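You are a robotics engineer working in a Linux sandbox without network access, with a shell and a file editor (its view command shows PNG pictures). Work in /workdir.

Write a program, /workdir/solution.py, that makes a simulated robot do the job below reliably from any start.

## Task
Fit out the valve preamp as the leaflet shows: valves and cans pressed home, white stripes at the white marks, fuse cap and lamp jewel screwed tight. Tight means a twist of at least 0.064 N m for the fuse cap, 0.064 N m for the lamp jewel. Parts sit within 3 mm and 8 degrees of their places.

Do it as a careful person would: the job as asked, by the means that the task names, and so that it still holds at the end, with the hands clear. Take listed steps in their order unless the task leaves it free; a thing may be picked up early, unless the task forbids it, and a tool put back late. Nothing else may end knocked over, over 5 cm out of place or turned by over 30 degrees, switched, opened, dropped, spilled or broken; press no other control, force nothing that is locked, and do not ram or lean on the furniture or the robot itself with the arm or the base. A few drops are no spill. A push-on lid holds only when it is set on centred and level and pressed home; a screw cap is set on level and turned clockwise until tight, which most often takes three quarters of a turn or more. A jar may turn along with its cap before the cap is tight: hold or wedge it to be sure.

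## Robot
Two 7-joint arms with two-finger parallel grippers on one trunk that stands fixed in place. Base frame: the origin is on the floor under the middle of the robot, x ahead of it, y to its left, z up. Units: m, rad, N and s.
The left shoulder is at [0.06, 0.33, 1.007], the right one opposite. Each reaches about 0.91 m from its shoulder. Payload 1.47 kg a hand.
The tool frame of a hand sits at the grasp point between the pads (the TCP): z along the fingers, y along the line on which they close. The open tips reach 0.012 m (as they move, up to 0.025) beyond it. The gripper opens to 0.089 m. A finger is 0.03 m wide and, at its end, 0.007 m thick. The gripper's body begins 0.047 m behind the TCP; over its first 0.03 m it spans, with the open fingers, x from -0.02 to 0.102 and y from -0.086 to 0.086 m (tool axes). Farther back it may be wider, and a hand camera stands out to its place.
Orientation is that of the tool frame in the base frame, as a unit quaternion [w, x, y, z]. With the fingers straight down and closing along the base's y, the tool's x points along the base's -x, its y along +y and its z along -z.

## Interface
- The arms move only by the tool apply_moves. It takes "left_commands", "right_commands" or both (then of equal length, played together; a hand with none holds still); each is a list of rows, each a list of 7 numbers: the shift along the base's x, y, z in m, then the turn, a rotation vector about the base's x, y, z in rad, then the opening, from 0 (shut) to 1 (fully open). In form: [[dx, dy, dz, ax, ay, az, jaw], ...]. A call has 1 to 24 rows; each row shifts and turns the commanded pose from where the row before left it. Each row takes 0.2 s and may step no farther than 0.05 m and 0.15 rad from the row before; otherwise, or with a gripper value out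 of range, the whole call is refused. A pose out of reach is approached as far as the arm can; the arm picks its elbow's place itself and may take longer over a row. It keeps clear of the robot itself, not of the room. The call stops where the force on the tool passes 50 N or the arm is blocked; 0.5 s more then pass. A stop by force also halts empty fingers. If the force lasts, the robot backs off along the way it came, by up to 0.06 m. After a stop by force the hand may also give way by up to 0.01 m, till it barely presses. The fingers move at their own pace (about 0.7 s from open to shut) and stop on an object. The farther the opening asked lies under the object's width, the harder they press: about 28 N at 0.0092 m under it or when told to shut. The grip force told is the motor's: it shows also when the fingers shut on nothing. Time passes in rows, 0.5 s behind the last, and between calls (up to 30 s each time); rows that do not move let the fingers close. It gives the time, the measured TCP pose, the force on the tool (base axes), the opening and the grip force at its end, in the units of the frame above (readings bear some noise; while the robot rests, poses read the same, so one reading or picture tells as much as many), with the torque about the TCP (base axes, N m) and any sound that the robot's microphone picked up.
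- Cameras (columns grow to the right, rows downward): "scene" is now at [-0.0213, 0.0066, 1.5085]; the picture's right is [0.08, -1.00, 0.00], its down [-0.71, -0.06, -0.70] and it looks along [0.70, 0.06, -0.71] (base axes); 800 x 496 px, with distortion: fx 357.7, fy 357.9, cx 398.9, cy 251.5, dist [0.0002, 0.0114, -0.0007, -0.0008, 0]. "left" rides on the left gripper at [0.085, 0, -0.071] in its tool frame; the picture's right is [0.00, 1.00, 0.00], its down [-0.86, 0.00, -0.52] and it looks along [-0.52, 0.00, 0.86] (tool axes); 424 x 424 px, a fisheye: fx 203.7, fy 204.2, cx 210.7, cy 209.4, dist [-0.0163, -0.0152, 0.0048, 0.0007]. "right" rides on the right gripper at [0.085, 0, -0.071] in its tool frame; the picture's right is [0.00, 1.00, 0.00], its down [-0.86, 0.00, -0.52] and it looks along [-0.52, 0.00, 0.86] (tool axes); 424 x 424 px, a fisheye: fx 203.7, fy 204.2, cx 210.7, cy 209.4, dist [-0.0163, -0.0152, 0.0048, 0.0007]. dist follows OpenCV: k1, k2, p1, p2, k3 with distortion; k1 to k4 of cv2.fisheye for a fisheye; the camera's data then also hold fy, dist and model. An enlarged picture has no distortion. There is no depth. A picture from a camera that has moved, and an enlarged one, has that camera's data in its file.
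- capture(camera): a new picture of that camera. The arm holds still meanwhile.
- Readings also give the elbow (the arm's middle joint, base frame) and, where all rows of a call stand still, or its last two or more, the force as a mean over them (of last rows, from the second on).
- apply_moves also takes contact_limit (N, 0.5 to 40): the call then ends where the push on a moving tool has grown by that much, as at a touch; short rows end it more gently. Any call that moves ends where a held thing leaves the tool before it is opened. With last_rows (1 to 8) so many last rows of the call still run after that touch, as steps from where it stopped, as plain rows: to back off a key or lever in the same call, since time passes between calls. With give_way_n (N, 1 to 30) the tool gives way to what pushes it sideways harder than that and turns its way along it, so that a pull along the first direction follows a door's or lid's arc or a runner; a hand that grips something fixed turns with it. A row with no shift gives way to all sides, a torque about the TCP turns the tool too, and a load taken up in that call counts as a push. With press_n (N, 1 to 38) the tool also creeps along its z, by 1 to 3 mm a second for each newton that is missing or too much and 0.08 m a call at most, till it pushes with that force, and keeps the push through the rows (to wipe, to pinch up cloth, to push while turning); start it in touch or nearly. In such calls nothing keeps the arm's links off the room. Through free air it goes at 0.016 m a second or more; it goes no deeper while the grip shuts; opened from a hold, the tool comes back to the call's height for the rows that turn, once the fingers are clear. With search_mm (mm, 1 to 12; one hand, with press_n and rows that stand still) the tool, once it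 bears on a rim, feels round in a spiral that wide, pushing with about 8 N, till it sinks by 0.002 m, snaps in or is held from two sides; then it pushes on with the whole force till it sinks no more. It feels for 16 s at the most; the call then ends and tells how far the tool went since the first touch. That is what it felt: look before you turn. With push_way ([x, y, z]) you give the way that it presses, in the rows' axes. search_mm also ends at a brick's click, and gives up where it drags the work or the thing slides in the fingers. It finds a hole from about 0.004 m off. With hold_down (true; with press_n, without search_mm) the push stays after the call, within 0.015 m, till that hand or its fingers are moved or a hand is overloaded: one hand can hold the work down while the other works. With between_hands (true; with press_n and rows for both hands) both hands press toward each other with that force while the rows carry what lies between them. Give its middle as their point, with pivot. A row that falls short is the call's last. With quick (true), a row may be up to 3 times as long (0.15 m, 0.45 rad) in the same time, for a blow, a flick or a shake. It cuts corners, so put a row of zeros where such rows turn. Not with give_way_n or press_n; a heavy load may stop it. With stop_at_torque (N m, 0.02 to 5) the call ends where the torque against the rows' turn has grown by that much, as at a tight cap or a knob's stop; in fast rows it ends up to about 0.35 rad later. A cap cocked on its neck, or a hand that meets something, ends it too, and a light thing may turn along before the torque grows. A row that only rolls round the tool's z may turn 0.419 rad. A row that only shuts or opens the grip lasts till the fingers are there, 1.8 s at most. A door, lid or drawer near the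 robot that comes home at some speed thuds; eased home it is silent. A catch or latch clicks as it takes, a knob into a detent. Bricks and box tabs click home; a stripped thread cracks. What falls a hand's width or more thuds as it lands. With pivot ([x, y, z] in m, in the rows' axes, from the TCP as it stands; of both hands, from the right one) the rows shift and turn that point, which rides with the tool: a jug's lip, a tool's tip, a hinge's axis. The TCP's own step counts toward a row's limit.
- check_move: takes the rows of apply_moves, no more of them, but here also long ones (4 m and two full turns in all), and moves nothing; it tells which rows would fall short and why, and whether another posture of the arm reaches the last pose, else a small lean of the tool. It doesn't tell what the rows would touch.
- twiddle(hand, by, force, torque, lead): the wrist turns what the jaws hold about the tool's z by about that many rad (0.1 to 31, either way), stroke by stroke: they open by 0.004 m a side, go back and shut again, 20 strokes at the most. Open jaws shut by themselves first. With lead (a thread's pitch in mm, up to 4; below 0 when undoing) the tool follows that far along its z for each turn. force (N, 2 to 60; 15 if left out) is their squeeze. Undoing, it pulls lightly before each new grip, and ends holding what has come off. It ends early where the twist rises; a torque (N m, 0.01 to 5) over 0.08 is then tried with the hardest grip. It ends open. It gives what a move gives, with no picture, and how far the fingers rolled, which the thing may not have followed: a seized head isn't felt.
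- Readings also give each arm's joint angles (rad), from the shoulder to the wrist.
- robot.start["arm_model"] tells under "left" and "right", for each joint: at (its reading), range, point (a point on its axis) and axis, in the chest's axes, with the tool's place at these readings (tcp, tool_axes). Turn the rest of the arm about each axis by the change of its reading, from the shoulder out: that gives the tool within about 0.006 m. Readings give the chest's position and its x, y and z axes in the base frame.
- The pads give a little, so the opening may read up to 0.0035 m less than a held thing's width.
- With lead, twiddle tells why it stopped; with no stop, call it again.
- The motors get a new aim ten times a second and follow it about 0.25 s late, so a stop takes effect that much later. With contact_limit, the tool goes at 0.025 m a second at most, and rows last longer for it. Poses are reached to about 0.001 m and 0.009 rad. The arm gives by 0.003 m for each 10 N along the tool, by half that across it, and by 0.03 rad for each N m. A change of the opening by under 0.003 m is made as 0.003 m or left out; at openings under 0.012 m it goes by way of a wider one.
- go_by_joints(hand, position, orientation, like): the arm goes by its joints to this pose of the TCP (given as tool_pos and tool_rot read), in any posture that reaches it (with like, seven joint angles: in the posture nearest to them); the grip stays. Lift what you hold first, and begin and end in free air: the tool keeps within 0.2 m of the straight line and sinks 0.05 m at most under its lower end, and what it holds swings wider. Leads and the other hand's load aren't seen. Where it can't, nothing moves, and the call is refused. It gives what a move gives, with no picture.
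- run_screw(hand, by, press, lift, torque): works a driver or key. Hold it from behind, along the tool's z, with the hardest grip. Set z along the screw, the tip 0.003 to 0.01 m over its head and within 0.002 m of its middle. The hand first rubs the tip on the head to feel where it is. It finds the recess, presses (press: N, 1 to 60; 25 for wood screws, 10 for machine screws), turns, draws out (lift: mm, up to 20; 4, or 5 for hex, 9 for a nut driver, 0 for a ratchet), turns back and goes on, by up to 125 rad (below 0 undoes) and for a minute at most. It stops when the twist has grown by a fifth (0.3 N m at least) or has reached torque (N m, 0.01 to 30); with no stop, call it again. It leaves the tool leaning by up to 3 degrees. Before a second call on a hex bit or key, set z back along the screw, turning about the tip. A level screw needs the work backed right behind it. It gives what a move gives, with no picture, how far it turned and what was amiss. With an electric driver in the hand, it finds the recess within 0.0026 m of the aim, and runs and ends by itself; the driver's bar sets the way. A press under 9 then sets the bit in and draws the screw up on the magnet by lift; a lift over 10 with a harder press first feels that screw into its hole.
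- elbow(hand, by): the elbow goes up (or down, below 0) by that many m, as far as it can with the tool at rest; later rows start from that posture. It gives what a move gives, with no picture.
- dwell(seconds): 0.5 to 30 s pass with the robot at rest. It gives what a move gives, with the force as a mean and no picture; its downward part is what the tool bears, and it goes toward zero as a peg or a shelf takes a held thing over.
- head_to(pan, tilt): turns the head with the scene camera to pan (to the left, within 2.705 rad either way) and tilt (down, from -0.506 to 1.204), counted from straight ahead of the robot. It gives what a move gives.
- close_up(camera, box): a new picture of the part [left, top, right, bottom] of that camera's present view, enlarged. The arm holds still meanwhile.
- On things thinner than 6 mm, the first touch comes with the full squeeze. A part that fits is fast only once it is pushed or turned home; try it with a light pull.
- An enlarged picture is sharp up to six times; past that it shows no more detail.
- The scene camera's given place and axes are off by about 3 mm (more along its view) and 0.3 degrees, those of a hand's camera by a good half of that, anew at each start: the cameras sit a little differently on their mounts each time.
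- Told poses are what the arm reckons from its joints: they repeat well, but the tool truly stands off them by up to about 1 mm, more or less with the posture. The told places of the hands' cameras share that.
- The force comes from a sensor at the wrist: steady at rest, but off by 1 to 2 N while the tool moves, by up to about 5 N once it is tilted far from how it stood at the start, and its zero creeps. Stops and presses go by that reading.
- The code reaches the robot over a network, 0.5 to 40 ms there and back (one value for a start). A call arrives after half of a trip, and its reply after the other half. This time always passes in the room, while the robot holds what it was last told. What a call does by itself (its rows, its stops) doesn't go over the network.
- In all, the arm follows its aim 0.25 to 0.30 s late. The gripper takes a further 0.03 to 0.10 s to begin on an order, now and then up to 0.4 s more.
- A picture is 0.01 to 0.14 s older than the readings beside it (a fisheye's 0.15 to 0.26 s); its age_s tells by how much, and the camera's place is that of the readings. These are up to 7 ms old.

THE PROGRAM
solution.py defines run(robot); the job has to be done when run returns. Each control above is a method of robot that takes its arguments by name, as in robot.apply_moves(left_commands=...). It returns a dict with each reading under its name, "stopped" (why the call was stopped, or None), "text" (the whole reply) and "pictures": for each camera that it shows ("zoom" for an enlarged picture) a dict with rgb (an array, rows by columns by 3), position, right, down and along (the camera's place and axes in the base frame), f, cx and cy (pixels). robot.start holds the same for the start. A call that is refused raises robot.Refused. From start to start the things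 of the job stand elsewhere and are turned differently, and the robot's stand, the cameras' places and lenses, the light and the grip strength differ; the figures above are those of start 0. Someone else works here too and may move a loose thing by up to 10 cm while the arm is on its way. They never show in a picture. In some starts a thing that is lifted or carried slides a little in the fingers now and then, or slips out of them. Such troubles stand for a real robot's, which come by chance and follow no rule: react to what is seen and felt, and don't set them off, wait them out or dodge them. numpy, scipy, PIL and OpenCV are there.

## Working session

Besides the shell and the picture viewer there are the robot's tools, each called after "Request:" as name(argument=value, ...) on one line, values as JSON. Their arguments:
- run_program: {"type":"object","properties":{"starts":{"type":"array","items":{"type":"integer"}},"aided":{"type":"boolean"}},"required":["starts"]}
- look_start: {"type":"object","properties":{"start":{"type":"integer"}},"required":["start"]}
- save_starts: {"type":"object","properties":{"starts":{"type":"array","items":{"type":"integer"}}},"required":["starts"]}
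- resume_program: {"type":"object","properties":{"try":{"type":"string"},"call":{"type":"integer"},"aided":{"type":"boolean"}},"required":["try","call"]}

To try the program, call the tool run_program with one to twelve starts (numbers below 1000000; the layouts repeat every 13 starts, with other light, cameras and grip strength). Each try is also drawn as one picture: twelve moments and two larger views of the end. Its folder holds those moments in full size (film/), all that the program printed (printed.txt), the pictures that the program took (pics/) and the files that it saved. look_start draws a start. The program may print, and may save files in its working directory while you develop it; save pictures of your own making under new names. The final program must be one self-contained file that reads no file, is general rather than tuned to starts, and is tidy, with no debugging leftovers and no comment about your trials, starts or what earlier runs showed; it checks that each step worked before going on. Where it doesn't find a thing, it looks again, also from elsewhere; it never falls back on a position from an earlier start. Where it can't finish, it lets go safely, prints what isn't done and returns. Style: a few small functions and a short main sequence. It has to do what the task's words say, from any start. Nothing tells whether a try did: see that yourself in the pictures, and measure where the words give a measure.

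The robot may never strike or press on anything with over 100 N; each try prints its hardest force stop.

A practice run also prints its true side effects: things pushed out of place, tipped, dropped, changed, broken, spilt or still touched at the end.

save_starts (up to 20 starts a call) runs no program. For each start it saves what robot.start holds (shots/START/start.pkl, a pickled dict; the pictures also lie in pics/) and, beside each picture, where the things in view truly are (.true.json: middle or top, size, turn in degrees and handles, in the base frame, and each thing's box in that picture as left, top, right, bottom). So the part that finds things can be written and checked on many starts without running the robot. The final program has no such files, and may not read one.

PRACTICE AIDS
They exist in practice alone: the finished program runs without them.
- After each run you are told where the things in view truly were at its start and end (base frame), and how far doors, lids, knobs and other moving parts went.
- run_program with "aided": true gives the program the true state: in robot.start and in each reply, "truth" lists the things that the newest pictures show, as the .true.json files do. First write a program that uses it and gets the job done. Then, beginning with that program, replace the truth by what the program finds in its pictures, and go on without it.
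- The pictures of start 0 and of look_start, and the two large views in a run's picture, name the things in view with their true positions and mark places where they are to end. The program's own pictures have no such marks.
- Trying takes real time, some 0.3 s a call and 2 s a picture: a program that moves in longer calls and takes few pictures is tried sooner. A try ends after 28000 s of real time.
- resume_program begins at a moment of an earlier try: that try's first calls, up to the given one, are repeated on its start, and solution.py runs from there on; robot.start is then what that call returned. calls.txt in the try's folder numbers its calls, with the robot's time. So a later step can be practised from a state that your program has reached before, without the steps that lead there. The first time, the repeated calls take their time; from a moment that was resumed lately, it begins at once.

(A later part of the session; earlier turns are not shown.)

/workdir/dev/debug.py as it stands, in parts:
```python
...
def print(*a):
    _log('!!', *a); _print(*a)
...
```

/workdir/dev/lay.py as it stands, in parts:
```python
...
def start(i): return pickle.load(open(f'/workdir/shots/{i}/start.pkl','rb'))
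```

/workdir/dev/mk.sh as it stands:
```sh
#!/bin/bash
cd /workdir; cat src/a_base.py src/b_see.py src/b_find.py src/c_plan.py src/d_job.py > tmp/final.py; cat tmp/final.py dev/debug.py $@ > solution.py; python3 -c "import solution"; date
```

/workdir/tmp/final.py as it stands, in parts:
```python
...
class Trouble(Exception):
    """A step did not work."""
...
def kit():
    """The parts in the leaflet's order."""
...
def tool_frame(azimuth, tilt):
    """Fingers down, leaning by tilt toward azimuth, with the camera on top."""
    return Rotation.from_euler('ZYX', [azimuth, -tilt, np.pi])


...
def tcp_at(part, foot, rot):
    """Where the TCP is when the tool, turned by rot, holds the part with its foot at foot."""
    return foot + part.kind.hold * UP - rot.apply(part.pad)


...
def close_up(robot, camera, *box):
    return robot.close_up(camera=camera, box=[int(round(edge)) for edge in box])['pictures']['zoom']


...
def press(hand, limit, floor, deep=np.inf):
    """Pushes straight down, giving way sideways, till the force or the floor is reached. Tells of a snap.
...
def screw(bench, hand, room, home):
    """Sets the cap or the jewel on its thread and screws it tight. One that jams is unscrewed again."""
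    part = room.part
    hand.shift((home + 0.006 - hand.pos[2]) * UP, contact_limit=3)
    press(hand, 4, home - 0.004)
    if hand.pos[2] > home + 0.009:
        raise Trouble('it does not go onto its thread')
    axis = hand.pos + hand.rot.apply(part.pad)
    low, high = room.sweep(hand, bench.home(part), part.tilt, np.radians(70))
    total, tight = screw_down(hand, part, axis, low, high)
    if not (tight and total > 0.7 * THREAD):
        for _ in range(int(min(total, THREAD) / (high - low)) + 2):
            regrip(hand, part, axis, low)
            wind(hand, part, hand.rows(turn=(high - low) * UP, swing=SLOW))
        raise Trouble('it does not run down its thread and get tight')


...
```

View /workdir/tmp/caps.png

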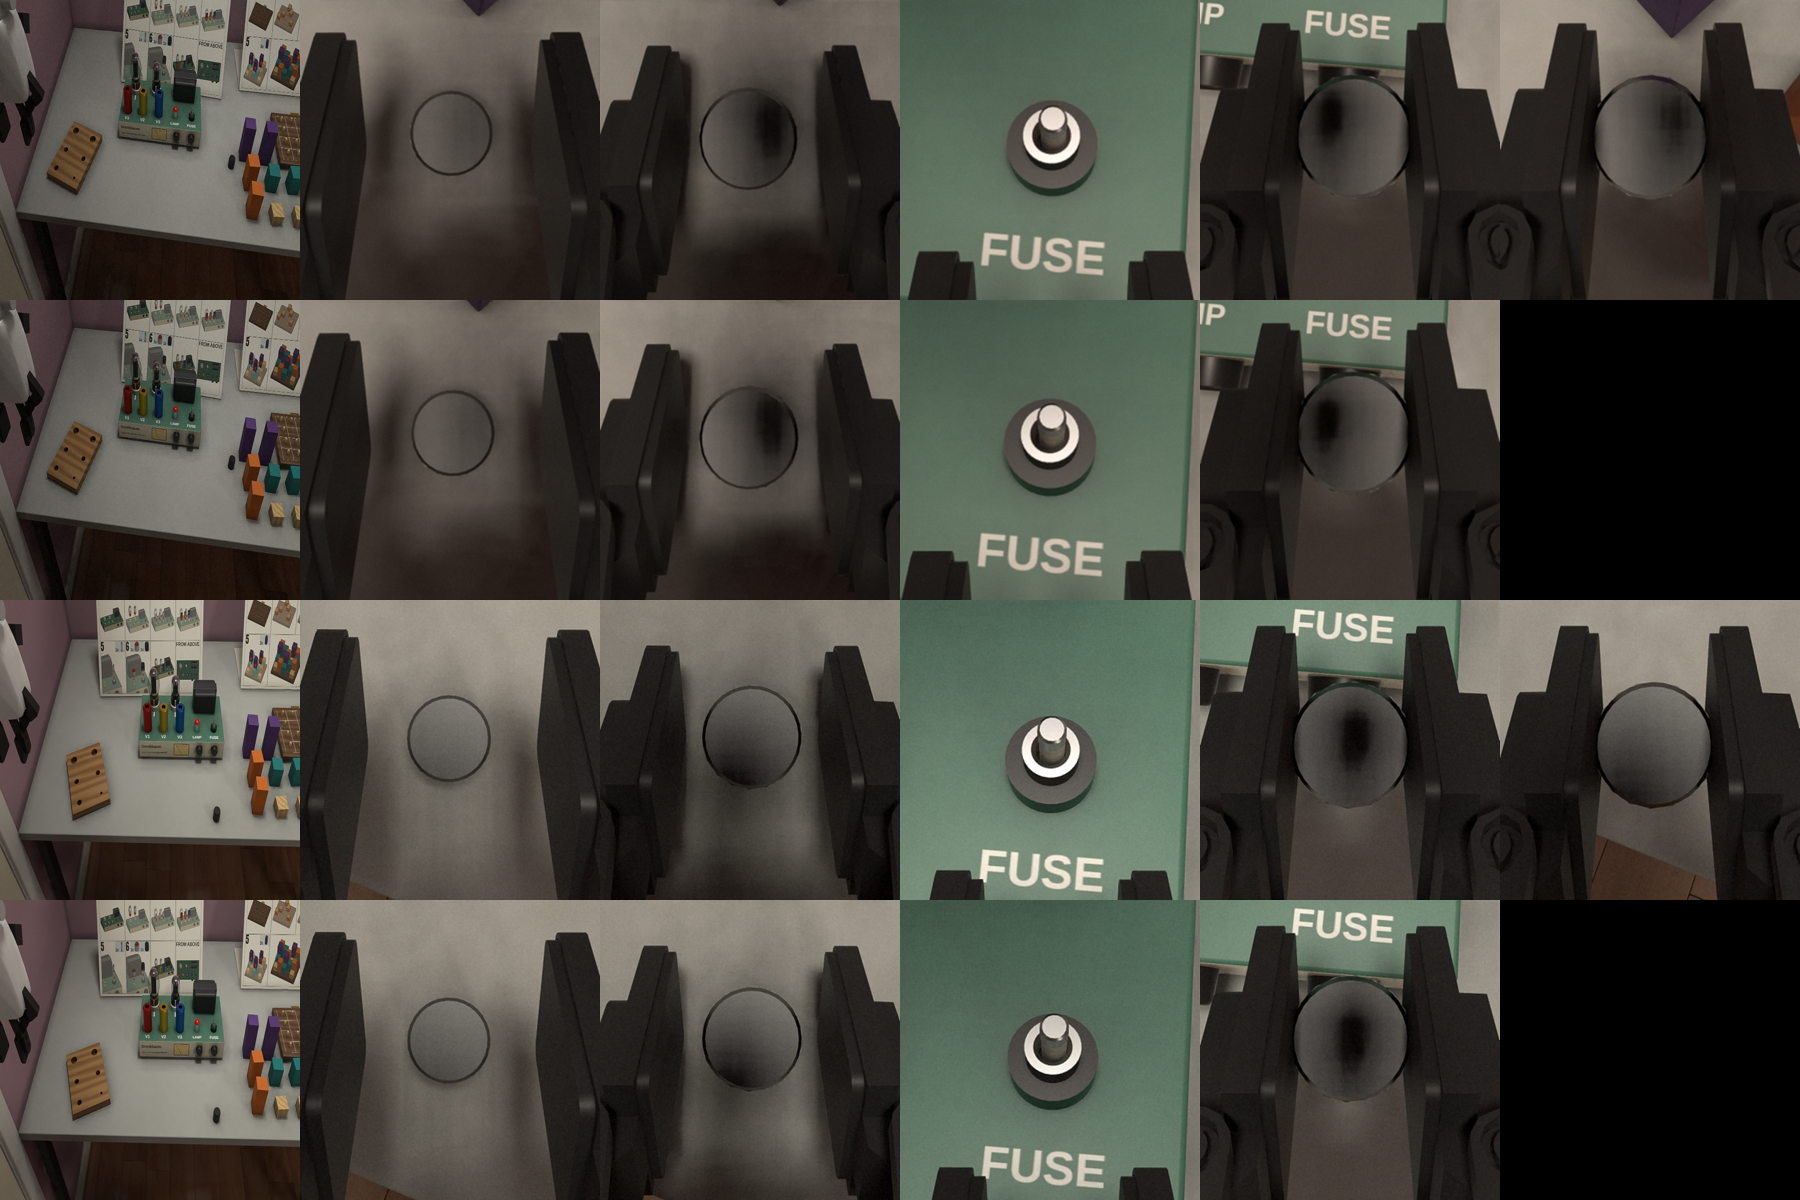

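```bash
cd /workdir && sed -n 640,656p runs/050_start304/calls.txt; cat dev/only2.py | head -40; cat > solution.py <<'E'
import numpy as np
def show(tag, r):
    print(tag, r['right_tool_pos'], r['right_ft_force'], r['right_moment'], r['right_width'], r['stopped'])
    for t in r.get('truth') or []:
        if 'fuse' in t['name'] or 'preamp' in t['name']:
            print('   ', t['name'], t['centre'], t.get('foot_top_z'), t.get('tilt'), t.get('yaw'))
def run(robot):
    show('at', robot.start)
    print(robot.start['text'][:600])
    r = robot.dwell(seconds=0.5); show('dwell', r)
    show('pic', robot.capture(camera='right'))
    show('pic', robot.close_up(camera='scene', box=[300, 150, 480, 330]))
    for i in range(8):
        r = robot.apply_moves(right_commands=[[0,0,-0.002,0,0,0,0]]); show('down', r)
        if r['right_ft_force'][2] > 12: break
    show('pic', robot.capture(camera='right'))
E
```

```text
640 898.4 s apply_moves
641 899.5 s go_by_joints
642 900.5 s go_by_joints
643 901.6 s dwell
644 901.6 s close_up
645 901.8 s close_up
646 903.2 s apply_moves
647 904.4 s apply_moves
648 905.6 s apply_moves
649 906.4 s apply_moves
650 907.9 s apply_moves
651 909.8 s apply_moves
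652 911.6 s go_by_joints
653 912.6 s dwell
654 912.6 s close_up
655 914.5 s apply_moves
656 915.6 s apply_moves


_kit = kit
_insist = insist
def insist(bench, name, step):
    if name == 'valve V3': return False
    return _insist(bench, name, step)
```

Request:
resume_program(try="050_start300", call=628, aided=true)

```text
start 300: the program crashed; ended at 886 s after 2 calls; force stops 0; side effects: va fuse cap is still touched; picture: runs/051_start300/film.png
truly, at the start (base frame, m): valve preamp middle [0.811, 0.031, 0.797], turned -91.0 degrees; output valve middle [0.728, 0.343, 0.799], turned -52.0 degrees; rectifier valve middle [0.707, 0.274, 0.789], turned -157.0 degrees; small valve middle [0.644, 0.293, 0.782], turned -107.0 degrees; small valve middle [0.664, 0.362, 0.782], turned -107.0 degrees; small valve middle [0.607, 0.379, 0.782], turned -107.0 degrees; shield can middle [0.693, -0.159, 0.772], turned -103.0 degrees; shield can middle [0.623, -0.22, 0.772], turned -111.0 degrees; shield can middle [0.648, -0.093, 0.772], turned -101.0 degrees; fuse cap middle [0.693, -0.229, 0.753], turned -115.0 degrees; lamp jewel middle [0.551, -0.168, 0.752], turned -108.0 degrees; door lever middle [0.339, 0.522, 1.021], turned to -0.0 degrees (shut 0.0, open 40.0); valve holder middle [0.658, 0.326, 0.75], turned -107.0 degrees; short block middle [0.567, -0.572, 0.755], turned -92.0 degrees; short block middle [0.569, -0.5, 0.755], turned -88.0 degrees; short block middle [0.566, -0.644, 0.755], turned -94.0 degrees
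truly, at the end (base frame, m): valve preamp middle [0.81, 0.031, 0.797], turned -91.0 degrees; output valve middle [0.852, 0.131, 0.851], turned -92.0 degrees; rectifier valve middle [0.852, 0.052, 0.84], turned -92.0 degrees; small valve middle [0.776, 0.037, 0.827], turned -126.0 degrees; small valve middle [0.778, 0.151, 0.827], turned -134.0 degrees; small valve middle [0.777, 0.094, 0.827], turned -140.0 degrees; shield can middle [0.778, 0.151, 0.828], turned -84.0 degrees; shield can middle [0.777, 0.094, 0.828], turned -2.0 degrees; shield can middle [0.776, 0.037, 0.828], turned -106.0 degrees; fuse cap middle [0.774, -0.084, 0.826], turned -65.0 degrees; lamp jewel middle [0.775, -0.024, 0.812], turned -117.0 degrees; extra tall block middle [0.727, -0.278, 0.792], turned -94.0 degrees; tall block middle [0.643, -0.282, 0.78], turned -87.0 degrees; door lever middle [0.339, 0.522, 1.021], turned to -0.0 degrees (shut 0.0, open 40.0); preamp leaflet middle [1.029, -0.008, 0.873], turned -94.0 degrees; extra tall block middle [0.722, -0.348, 0.792], turned -91.0 degrees
truly, parts that move: door lever turns from 0 (shut) to 40 (open) degrees: -0 at the start, -0 to -0 on the way, -0 at the end; door turns from 0 (shut) to 100 (open) degrees: 0 at the start, 0 to 0 on the way, 0 at the end
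at [0.767, -0.0848, 0.8449] [1.1, 0.3, 0.2] [0.06, -0.1, 0.05] 0.0216 None
    valve preamp [0.81, 0.031, 0.797] [0.74, 0.854] 0 -91.0
    fuse cap [0.774, -0.084, 0.827] [0.813, 0.84] 1 -65.0
    preamp leaflet [1.029, -0.008, 0.873] [0.74, 1.005] 0 -94.0
clock: 885.0
left_tool_pos: [0.3601, 0.3001, 1.1297]
left_tool_rot: [-0.001, 1.0, -0.001, -0.001]
left_ft_force: [-0.6, 0.2, -0.1]
left_moment: [-0.03, -0.1, 0.0]
left_width: 0.042
left_finger_force: 0.1
left_joint angles: [0.084, -0.564, 0.012, 2.086, 0.005, 1.621, 0.091]
left_elbow: [-0.0522, 0.3391, 1.2828]
right_tool_pos: [0.767, -0.0848, 0.8449]
right_tool_rot: [-0.015, 0.923, 0.031, 0.384]
right_ft_force: [1.1, 0.3, 0.2]
right_moment: [0.06, -0.1, 0.05]
right_width: 0.0216
right_finger_force: 28.5
right_joint angles: [0.724, 0.834, -0.445, 1.655, 0.073, -0.028, 0.4]
right_elbow: [0.2612,
dwell [0.767, -0.0846, 0.8437] [1.9, 1.0, -0.2] [0.06, -0.12, 0.04] 0.0216 None
    valve preamp [0.81, 0.031, 0.797] [0.74, 0.854] 0 -91.0
    fuse cap [0.774, -0.084, 0.826] [0.812, 0.839] 1 -65.0
    preamp leaflet [1.029, -0.008, 0.873] [0.74, 1.005] 0 -94.0
Traceback (most recent call last):
  File "solution.py", line 11, in run
    show('pic', robot.capture(camera='right'))
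    ~~~~^^^^^^^^^^^^^^^^^^^^^^^^^^^^^^^^^^^^^^
  File "solution.py", line 3, in show
    print(tag, r['right_tool_pos'], r['right_ft_force'], r['right_moment'], r['right_width'], r['stopped'])
               ~^^^^^^^^^^^^^^^^^^
KeyError: 'right_tool_pos'
```

```bash
cd /workdir && cat > solution.py <<'E'
def run(robot):
    r = robot.start
    print(r['clock'], r['right_tool_pos'], r['right_ft_force'], r['right_moment'], r['right_width'], r['stopped'])
    for t in r.get('truth') or []:
        if 'fuse' in t['name']:
            print('   ', t['name'], t['centre'], t.get('foot_top_z'), t.get('tilt'), t.get('yaw'))
E
grep -h -A14 -E "seat score" runs/043_start123/log.txt | tail -60 | cut -c1-170
```

```text
 105.5   seat score 0.72 [-0.1  1.1]
 105.5   held [ 0.1  0.6  0.3 -0. ] score 0.58 w 0.0285 ('TRUE', array([-0.4, -0.6,  1.1]), 'tilt', 0, 'yaw-amp', -7)
 114.0        press z 871.2 [0.6 4.2 0.4] Mz -0.45 w 0.0285 az -29
 114.8        press z 868.9 [0.4 4.4 0.5] Mz -0.45 w 0.0285 az -29
 115.5        press z 867.5 [1.3 4.9 2. ] Mz -0.44 w 0.0285 az -29
 116.3        press z 866.8 [0.2 5.1 4. ] Mz -0.45 w 0.0285 az -29
 117.0        press z 866.3 [-0.7  5.4  5.2] Mz -0.45 w 0.0285 az -29
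 117.8        press z 866.0 [0.9 4.3 6.5] Mz -0.46 w 0.0285 az -29
 118.6        press z 865.1 [0.1 3.9 8.4] Mz -0.42 w 0.0285 az -29
 119.3        press z 861.6 [1.2 2.5 7.4] Mz -0.43 w 0.0285 az -29
 120.1        press z 861.4 [-2.7  4.7 11.1] Mz -0.45 w 0.0285 az -29
 120.8        press z 861.1 [-0.3  3.2 12.6] Mz -0.44 w 0.0285 az -29
 121.6        press z 860.9 [-1.   3.5 14.9] Mz -0.45 w 0.0285 az -29
 122.3        press z 860.6 [ 0.   3.1 15.9] Mz -0.43 w 0.0285 az -29
 123.1        press z 860.2 [-1.5  3.8 18.5] Mz -0.43 w 0.0285 az -29
--
 232.2   seat score 0.74 [-0.7  1.1]
 232.2   held [-0.3 -0.4  0.  -0.3] score 0.59 w 0.0437 ('TRUE', array([-0.7,  0.3, -0.2]), 'tilt', 0, 'yaw-amp', 7)
 239.8        press z 880.8 [0.5 3.1 0.2] Mz -0.3 w 0.0437 az -11
 240.6        press z 879.3 [0.6 3.2 0.5] Mz -0.32 w 0.0437 az -11
 241.3        press z 877.1 [0.6 3.4 0.7] Mz -0.32 w 0.0437 az -11
 242.1        press z 877.2 [1.1 4.5 3.1] Mz -0.3 w 0.0437 az -11
 242.9        press z 876.7 [1.4 4.3 5. ] Mz -0.32 w 0.0437 az -11
 243.6        press z 875.9 [-0.5  4.5  6.7] Mz -0.3 w 0.0437 az -11
 244.4        press z 875.4 [0.  4.1 8.3] Mz -0.33 w 0.0437 az -11
 245.1        press z 872.1 [0.9 3.7 8.1] Mz -0.3 w 0.0437 az -11
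 245.9        press z 872.0 [-0.6  3.6 10.8] Mz -0.32 w 0.0437 az -11
 246.7        press z 871.7 [-0.6  3.4 12.8] Mz -0.3 w 0.0437 az -11
 247.4        press z 871.4 [-0.2  2.8 14.6] Mz -0.31 w 0.0437 az -11
 248.2        press z 870.7 [ 0.9  3.  16.1] Mz -0.33 w 0.0437 az -11
 248.9        press z 870.3 [-0.6  3.5 18.9] Mz -0.32 w 0.0437 az -11
```

Request:
resume_program(try="050_start300", call=629, aided=true)

```text
start 300: the program ran to its end; ended at 886 s after 0 calls; force stops 0; side effects: va fuse cap is still touched; picture: runs/052_start300/film.png
truly, at the start (base frame, m): valve preamp middle [0.811, 0.031, 0.797], turned -91.0 degrees; output valve middle [0.728, 0.343, 0.799], turned -52.0 degrees; rectifier valve middle [0.707, 0.274, 0.789], turned -157.0 degrees; small valve middle [0.644, 0.293, 0.782], turned -107.0 degrees; small valve middle [0.664, 0.362, 0.782], turned -107.0 degrees; small valve middle [0.607, 0.379, 0.782], turned -107.0 degrees; shield can middle [0.693, -0.159, 0.772], turned -103.0 degrees; shield can middle [0.623, -0.22, 0.772], turned -111.0 degrees; shield can middle [0.648, -0.093, 0.772], turned -101.0 degrees; fuse cap middle [0.693, -0.229, 0.753], turned -115.0 degrees; lamp jewel middle [0.551, -0.168, 0.752], turned -108.0 degrees; door lever middle [0.339, 0.522, 1.021], turned to -0.0 degrees (shut 0.0, open 40.0); valve holder middle [0.658, 0.326, 0.75], turned -107.0 degrees; short block middle [0.567, -0.572, 0.755], turned -92.0 degrees; short block middle [0.569, -0.5, 0.755], turned -88.0 degrees; short block middle [0.566, -0.644, 0.755], turned -94.0 degrees
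truly, at the end (base frame, m): valve preamp middle [0.81, 0.031, 0.797], turned -91.0 degrees; output valve middle [0.852, 0.131, 0.851], turned -92.0 degrees; rectifier valve middle [0.852, 0.052, 0.84], turned -92.0 degrees; small valve middle [0.776, 0.037, 0.827], turned -126.0 degrees; shield can middle [0.778, 0.151, 0.828], turned -84.0 degrees; shield can middle [0.777, 0.094, 0.828], turned -2.0 degrees; shield can middle [0.776, 0.037, 0.828], turned -106.0 degrees; fuse cap middle [0.774, -0.084, 0.824], turned -65.0 degrees; lamp jewel middle [0.775, -0.024, 0.812], turned -117.0 degrees; extra tall block middle [0.727, -0.278, 0.792], turned -94.0 degrees; tall block middle [0.643, -0.282, 0.78], turned -87.0 degrees; door lever middle [0.339, 0.522, 1.021], turned to -0.0 degrees (shut 0.0, open 40.0); preamp leaflet middle [1.029, -0.008, 0.873], turned -94.0 degrees; extra tall block middle [0.722, -0.348, 0.792], turned -91.0 degrees; tall block middle [0.57, -0.282, 0.78], turned -94.0 degrees; medium block middle [0.646, -0.356, 0.767], turned -94.0 degrees
truly, parts that move: door lever turns from 0 (shut) to 40 (open) degrees: -0 at the start, -0 to -0 on the way, -0 at the end
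885.8 [0.7674, -0.0844, 0.8425] [1.6, 0.7, 0.5] [-0.11, -0.05, 0.05] 0.0216 None
    fuse cap [0.774, -0.084, 0.824] [0.811, 0.838] 0 -65.0
```

Request:
resume_program(try="050_start300", call=630, aided=true)

```text
start 300: the program ran to its end; ended at 887 s after 0 calls; force stops 0; side effects: va fuse cap is still touched; picture: runs/053_start300/film.png
truly, at the start (base frame, m): valve preamp middle [0.811, 0.031, 0.797], turned -91.0 degrees; output valve middle [0.728, 0.343, 0.799], turned -52.0 degrees; rectifier valve middle [0.707, 0.274, 0.789], turned -157.0 degrees; small valve middle [0.644, 0.293, 0.782], turned -107.0 degrees; small valve middle [0.664, 0.362, 0.782], turned -107.0 degrees; small valve middle [0.607, 0.379, 0.782], turned -107.0 degrees; shield can middle [0.693, -0.159, 0.772], turned -103.0 degrees; shield can middle [0.623, -0.22, 0.772], turned -111.0 degrees; shield can middle [0.648, -0.093, 0.772], turned -101.0 degrees; fuse cap middle [0.693, -0.229, 0.753], turned -115.0 degrees; lamp jewel middle [0.551, -0.168, 0.752], turned -108.0 degrees; door lever middle [0.339, 0.522, 1.021], turned to -0.0 degrees (shut 0.0, open 40.0); valve holder middle [0.658, 0.326, 0.75], turned -107.0 degrees; short block middle [0.567, -0.572, 0.755], turned -92.0 degrees; short block middle [0.569, -0.5, 0.755], turned -88.0 degrees; short block middle [0.566, -0.644, 0.755], turned -94.0 degrees
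truly, at the end (base frame, m): valve preamp middle [0.81, 0.031, 0.797], turned -91.0 degrees; output valve middle [0.852, 0.131, 0.851], turned -92.0 degrees; rectifier valve middle [0.852, 0.052, 0.84], turned -92.0 degrees; small valve middle [0.776, 0.037, 0.827], turned -126.0 degrees; shield can middle [0.778, 0.151, 0.828], turned -84.0 degrees; shield can middle [0.777, 0.094, 0.828], turned -2.0 degrees; shield can middle [0.776, 0.037, 0.828], turned -106.0 degrees; fuse cap middle [0.774, -0.084, 0.824], turned -65.0 degrees; lamp jewel middle [0.775, -0.024, 0.812], turned -117.0 degrees; extra tall block middle [0.727, -0.278, 0.792], turned -94.0 degrees; tall block middle [0.643, -0.282, 0.78], turned -87.0 degrees; door lever middle [0.339, 0.522, 1.021], turned to -0.0 degrees (shut 0.0, open 40.0); preamp leaflet middle [1.029, -0.008, 0.873], turned -94.0 degrees; extra tall block middle [0.722, -0.348, 0.792], turned -91.0 degrees; tall block middle [0.57, -0.282, 0.78], turned -94.0 degrees; medium block middle [0.646, -0.356, 0.767], turned -94.0 degrees
truly, parts that move: door lever turns from 0 (shut) to 40 (open) degrees: -0 at the start, -0 to -0 on the way, -0 at the end
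886.5 [0.7674, -0.0844, 0.8425] [-1.3, 0.0, 4.2] [-0.06, 0.05, 0.01] 0.0216 None
    fuse cap [0.774, -0.084, 0.824] [0.811, 0.838] 0 -65.0
```

Request:
resume_program(try="050_start300", call=631, aided=true)

```text
start 300: the program ran to its end; ended at 888 s after 0 calls; force stops 0; side effects: va fuse cap is still touched; picture: runs/054_start300/film.png
truly, at the start (base frame, m): valve preamp middle [0.811, 0.031, 0.797], turned -91.0 degrees; output valve middle [0.728, 0.343, 0.799], turned -52.0 degrees; rectifier valve middle [0.707, 0.274, 0.789], turned -157.0 degrees; small valve middle [0.644, 0.293, 0.782], turned -107.0 degrees; small valve middle [0.664, 0.362, 0.782], turned -107.0 degrees; small valve middle [0.607, 0.379, 0.782], turned -107.0 degrees; shield can middle [0.693, -0.159, 0.772], turned -103.0 degrees; shield can middle [0.623, -0.22, 0.772], turned -111.0 degrees; shield can middle [0.648, -0.093, 0.772], turned -101.0 degrees; fuse cap middle [0.693, -0.229, 0.753], turned -115.0 degrees; lamp jewel middle [0.551, -0.168, 0.752], turned -108.0 degrees; door lever middle [0.339, 0.522, 1.021], turned to -0.0 degrees (shut 0.0, open 40.0); valve holder middle [0.658, 0.326, 0.75], turned -107.0 degrees; short block middle [0.567, -0.572, 0.755], turned -92.0 degrees; short block middle [0.569, -0.5, 0.755], turned -88.0 degrees; short block middle [0.566, -0.644, 0.755], turned -94.0 degrees
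truly, at the end (base frame, m): valve preamp middle [0.81, 0.031, 0.797], turned -91.0 degrees; output valve middle [0.852, 0.131, 0.851], turned -92.0 degrees; rectifier valve middle [0.852, 0.052, 0.84], turned -92.0 degrees; small valve middle [0.776, 0.037, 0.827], turned -126.0 degrees; shield can middle [0.778, 0.151, 0.828], turned -84.0 degrees; shield can middle [0.777, 0.094, 0.828], turned -2.0 degrees; shield can middle [0.776, 0.037, 0.828], turned -106.0 degrees; fuse cap middle [0.775, -0.084, 0.83], turned -66.0 degrees; lamp jewel middle [0.775, -0.024, 0.812], turned -117.0 degrees; extra tall block middle [0.727, -0.278, 0.792], turned -94.0 degrees; tall block middle [0.643, -0.282, 0.78], turned -87.0 degrees; door lever middle [0.339, 0.522, 1.021], turned to -0.0 degrees (shut 0.0, open 40.0); preamp leaflet middle [1.029, -0.008, 0.873], turned -94.0 degrees; extra tall block middle [0.722, -0.348, 0.792], turned -91.0 degrees; tall block middle [0.57, -0.282, 0.78], turned -94.0 degrees; medium block middle [0.646, -0.356, 0.767], turned -94.0 degrees
truly, parts that move: door lever turns from 0 (shut) to 40 (open) degrees: -0 at the start, -0 to -0 on the way, -0 at the end
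888.1 [0.7682, -0.0842, 0.8478] [0.6, 0.2, 0.2] [0.01, 0.03, -0.01] 0.0216 None
    fuse cap [0.775, -0.084, 0.83] [0.816, 0.843] 1 -66.0
```

Request:
resume_program(try="050_start300", call=632, aided=true)

```text
start 300: the program ran to its end; ended at 890 s after 0 calls; force stops 0; side effects: va fuse cap is still touched; picture: runs/055_start300/film.png
truly, at the start (base frame, m): valve preamp middle [0.811, 0.031, 0.797], turned -91.0 degrees; output valve middle [0.728, 0.343, 0.799], turned -52.0 degrees; rectifier valve middle [0.707, 0.274, 0.789], turned -157.0 degrees; small valve middle [0.644, 0.293, 0.782], turned -107.0 degrees; small valve middle [0.664, 0.362, 0.782], turned -107.0 degrees; small valve middle [0.607, 0.379, 0.782], turned -107.0 degrees; shield can middle [0.693, -0.159, 0.772], turned -103.0 degrees; shield can middle [0.623, -0.22, 0.772], turned -111.0 degrees; shield can middle [0.648, -0.093, 0.772], turned -101.0 degrees; fuse cap middle [0.693, -0.229, 0.753], turned -115.0 degrees; lamp jewel middle [0.551, -0.168, 0.752], turned -108.0 degrees; door lever middle [0.339, 0.522, 1.021], turned to -0.0 degrees (shut 0.0, open 40.0); valve holder middle [0.658, 0.326, 0.75], turned -107.0 degrees; short block middle [0.567, -0.572, 0.755], turned -92.0 degrees; short block middle [0.569, -0.5, 0.755], turned -88.0 degrees; short block middle [0.566, -0.644, 0.755], turned -94.0 degrees
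truly, at the end (base frame, m): valve preamp middle [0.81, 0.031, 0.797], turned -91.0 degrees; output valve middle [0.852, 0.131, 0.851], turned -92.0 degrees; rectifier valve middle [0.852, 0.052, 0.84], turned -92.0 degrees; small valve middle [0.776, 0.037, 0.827], turned -126.0 degrees; shield can middle [0.778, 0.151, 0.828], turned -84.0 degrees; shield can middle [0.777, 0.094, 0.828], turned -2.0 degrees; shield can middle [0.776, 0.037, 0.828], turned -106.0 degrees; fuse cap middle [0.774, -0.083, 0.883], turned -66.0 degrees; lamp jewel middle [0.775, -0.024, 0.812], turned -117.0 degrees; extra tall block middle [0.727, -0.278, 0.792], turned -94.0 degrees; door lever middle [0.339, 0.522, 1.021], turned to -0.0 degrees (shut 0.0, open 40.0); tall block middle [0.643, -0.282, 0.78], turned -87.0 degrees; preamp leaflet middle [1.029, -0.008, 0.873], turned -94.0 degrees; extra tall block middle [0.722, -0.348, 0.792], turned -91.0 degrees; tall block middle [0.57, -0.282, 0.78], turned -94.0 degrees; medium block middle [0.646, -0.356, 0.767], turned -94.0 degrees
truly, parts that move: door lever turns from 0 (shut) to 40 (open) degrees: -0 at the start, -0 to -0 on the way, -0 at the end
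890.1 [0.7671, -0.0841, 0.9017] [0.3, 0.0, -0.4] [0.01, -0.03, 0.04] 0.0216 None
    fuse cap [0.774, -0.083, 0.883] [0.87, 0.897] 0 -66.0
```

```bash
cd /workdir && cp tmp/final.py solution.py && python3 - <<'E'
import glob,re,collections
out=collections.defaultdict(list)
for f in sorted(glob.glob('runs/0[234]*/log.txt')):
    L=open(f).read().split('\n'); part=None
    for i,l in enumerate(L):
        m=re.search(r'== (.*) call',l)
        if m: part=m.group(1)
        if part in('fuse cap','lamp jewel') and 'sweep' in l:
            j=i-1; rel=[]
            while 'relax z' in L[j]: rel.append(L[j]); j-=1
            if 'press z' not in L[j]: continue
            z=lambda s: float(re.search(r' z ([\d.]+)',s).group(1))
            out[part].append((round(z(L[j]),1), round((z(rel[0]) if rel else z(L[j]))-z(L[j]),1), len(rel), re.search(r'tilt (\d+)',l).group(1)))
for k,v in out.items():
    print(k,len(v)); print(sorted(x[1] for x in v)); print(collections.Counter((round(x[0]),x[3]) for x in v))
E
python3 - <<'E'
import sys; sys.path.insert(0,'/workdir')
import solution as s, numpy as np
for p in s.kit()[-3:]:
    for t in (35,40,45):
        p.tilt=np.radians(t); print(p.name,t,s.tcp_at(p,np.array([0,0,p.kind.home]),s.tool_frame(0,p.tilt))[2].round(4))
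E
```

```text
lamp jewel 59
[0.0, 0.0, 0.0, 0.0, 0.0, 0.0, 0.0, 0.0, 0.0, 0.0, 0.0, 0.0, 0.0, 0.0, 0.0, 0.0, 0.0, 0.0, 0.0, 0.0, 0.0, 0.0, 0.0, 0.0, 0.0, 0.0, 0.0, 0.0, 0.0, 0.0, 0.0, 0.0, 0.0, 0.0, 0.0, 0.1, 0.1, 0.1, 0.1, 0.1, 0.1, 0.1, 0.1, 0.1, 0.1, 0.1, 0.1, 0.1, 0.2, 0.3, 0.4, 0.5, 0.6, 1.0, 1.0, 1.4, 1.6, 1.9, 2.8]
Counter({(836, '45'): 20, (835, '45'): 12, (836, '40'): 6, (834, '55'): 6, (835, '50'): 4, (835, '40'): 2, (837, '40'): 2, (838, '45'): 2, (837, '45'): 2, (837, '30'): 1, (839, '40'): 1, (836, '50'): 1})
fuse cap 53
[-2.8, -0.5, -0.1, 0.0, 0.0, 0.0, 0.0, 0.0, 0.0, 0.0, 0.0, 0.0, 0.0, 0.0, 0.0, 0.0, 0.0, 0.0, 0.0, 0.0, 0.0, 0.0, 0.0, 0.0, 0.0, 0.0, 0.0, 0.0, 0.0, 0.0, 0.0, 0.0, 0.0, 0.0, 0.0, 0.0, 0.1, 0.1, 0.1, 0.1, 0.1, 0.1, 0.1, 0.1, 0.1, 0.2, 0.4, 0.5, 1.2, 1.5, 1.6, 2.2, 2.8]
Counter({(843, '45'): 13, (842, '45'): 7, (842, '50'): 6, (843, '35'): 4, (844, '45'): 4, (843, '40'): 3, (844, '30'): 2, (844, '40'): 2, (845, '45'): 2, (844, '35'): 1, (845, '35'): 1, (843, '30'): 1, (846, '40'): 1, (845, '40'): 1, (852, '40'): 1, (841, '55'): 1, (844, '50'): 1, (841, '45'): 1, (847, '45'): 1})
fuse 35 0.8423
fuse 40 0.842
fuse 45 0.8415
lamp jewel 35 0.8318
lamp jewel 40 0.8315
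lamp jewel 45 0.831
fuse cap 35 0.8388
fuse cap 40 0.8385
fuse cap 45 0.838
```

```bash
cd /workdir && python3 - <<'E'
p='src/d_job.py'; s=open(p).read()
old="""    press(hand, 4, home - 0.004)
    if hand.pos[2] > home + 0.009:
        raise Trouble('it does not go onto its thread')
"""
new="""    for _ in range(3):  # giving way after the push can lift the part off its thread again
        press(hand, 4, home - 0.004)
        if hand.pos[2] < home + 0.009:
            break
    else:
        raise Trouble('it does not go onto its thread')
"""
assert s.count(old)==1
open(p,'w').write(s.replace(old,new))
E
bash dev/mk.sh; diff tmp/final.py runs/050_start300/solution.py; cat dev/inject.py | head -60; grep -l "!! slid" runs/*/log.txt | wc -l; ls runs/*/log.txt | wc -l; grep -h -B1 "!! slid" runs/03[0-9]*/log.txt runs/04*/log.txt | cut -c1-170 | head -30
```

```text
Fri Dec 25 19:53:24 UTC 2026
1050,1054c1050,1051
<     for _ in range(3):  # giving way after the push can lift the part off its thread again
<         press(hand, 4, home - 0.004)
<         if hand.pos[2] < home + 0.009:
<             break
<     else:
---
>     press(hand, 4, home - 0.004)
>     if hand.pos[2] > home + 0.009:


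# ======== fault injection: the fingers take the part off its planned place, unknown to the program
_rng = np.random.default_rng(int(abs(hash(str(np.random.default_rng().random())))) % 1000)
_pick_up, _seen = pick_up, set()
def pick_up(bench, room, *grip):
    hand, pick, place = _pick_up(bench, room, *grip)
    part = room.part
    if part.name in _seen or part.name not in INJECT: return hand, pick, place
    _seen.add(part.name)
    rot = hand.rot
    hand.go(hand.rows(tcp_at(part, part.foot, rot) - hand.pos, step=0.005))
    a, size = _rng.uniform(-0.3, np.pi + 0.3), _rng.uniform(0.002, 0.006) * (0.6 if part.kind.pad == PAD_CORNER else 1)
    by = size * (np.cos(a) * heading(hand.azimuth) + np.sin(a) * UP)
    lean = np.radians(_rng.uniform(-7, 7))
    pivot = rot.apply(part.pad).tolist()
    hand.go(hand.jaw_row(part.width + PLAY) + hand.rows(by, lean * heading(hand.azimuth + np.pi / 2)) + hand.rows() + hand.jaw_row(0), pivot=pivot)
    hand.go(hand.rows(0.018 * UP, step=0.011))
    hand.go(hand.rows(turn=-lean * heading(hand.azimuth + np.pi / 2)), pivot=pivot)
    _log('!! INJECT', _mm([-size * np.cos(a), -size * np.sin(a)]), 'lean %.1f' % np.degrees(lean))
    return hand, pick, place
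INJECT = [p.name for p in kit() if _rng.random() < (0.6 if p.paint else 0.65)]
10
102
 105.7   held [-0.6 -4.6  0.  -0. ] score 0.57 w 0.0285 ('TRUE', array([ 0.2,  0.4, -4.4]), 'tilt', 0, 'yaw-amp', -2)
 105.7 !! slid
--
 190.4   held [-3.7 -0.9 -4.8  0.4] score 0.57 w 0.0431 ('TRUE', array([-5.3,  0.3, -1.2]), 'tilt', 5, 'yaw-amp', -4)
 190.4 !! slid
--
 292.5   held [-0.7 -0.4  4.2 -0. ] score 0.54 w 0.0209 ('TRUE', array([ 0.6,  0. , -1.7]), 'tilt', 4, 'yaw-amp', 6)
 292.5 !! slid
--
 385.4   held [-5.5 -3.4  2.4 -0. ] score 0.68 w 0.0299 ('TRUE', array([-5.4,  0.6, -3.1]), 'tilt', 2, 'yaw-amp', 27)
 385.4 !! slid
--
 107.8   held [-1.  -6.6  4.3 -0. ] score 0.58 w 0.0288 ('TRUE', array([ 1.5, -0.6, -5.6]), 'tilt', 5, 'yaw-amp', 0)
 107.8 !! slid
--
 192.9   held [-5.6 -2.7 -0.3 -0.2] score 0.56 w 0.0431 ('TRUE', array([-3.9, -0.5, -2. ]), 'tilt', 0, 'yaw-amp', -2)
 192.9 !! slid
--
 245.2   held [ 2.6 -5.2  4.1 -0. ] score 0.47 w 0.0205 ('TRUE', array([ 4.4, -0.3, -4.3]), 'tilt', 4, 'yaw-amp', -13)
 245.2 !! slid
--
 473.2   held [-2.6 -0.4 -3.  -0. ] score 0.79 w 0.0295 ('TRUE', array([-5.5, -0.2, -1.3]), 'tilt', 7, 'yaw-amp', 26)
 473.2 !! slid
--
 528.5   held [ 2.6  0.  -0.  -0. ] score 0.89 w 0.0059 ('TRUE', array([ 0.9,  0.1, -2.2]), 'tilt', 3, 'yaw-amp', -39)
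 528.5 !! slid
--
 110.4   held [-4.2 -0.9  2.8 -0. ] score 0.56 w 0.0288 ('TRUE', array([-4. , -0.3, -1. ]), 'tilt', 3, 'yaw-amp', 0)
 110.4 !! slid
--
```

```bash
cd /workdir && for f in $(grep -l "!! slid" runs/*/log.txt); do echo $f $(grep -c "!! slid" $f) $(grep -c INJECT $f); done; echo; grep -il -E "leaves|left the|slipped|thud" runs/*/log.txt runs/*/printed.txt | head; cp tmp/final.py solution.py; md5sum solution.py; python3 -c "import solution"
```

```text
runs/033_start56/log.txt 1 0
runs/034_start57/log.txt 3 6
runs/034_start59/log.txt 5 8
runs/034_start60/log.txt 8 10
runs/034_start62/log.txt 5 5
runs/034_start63/log.txt 7 8
runs/034_start64/log.txt 7 7
runs/037_start72/log.txt 1 0
runs/037_start73/log.txt 1 0
runs/042_start115/log.txt 1 2

runs/018_start0/printed.txt
36edb1a1dba258dfa767d900dc214669  solution.py
```

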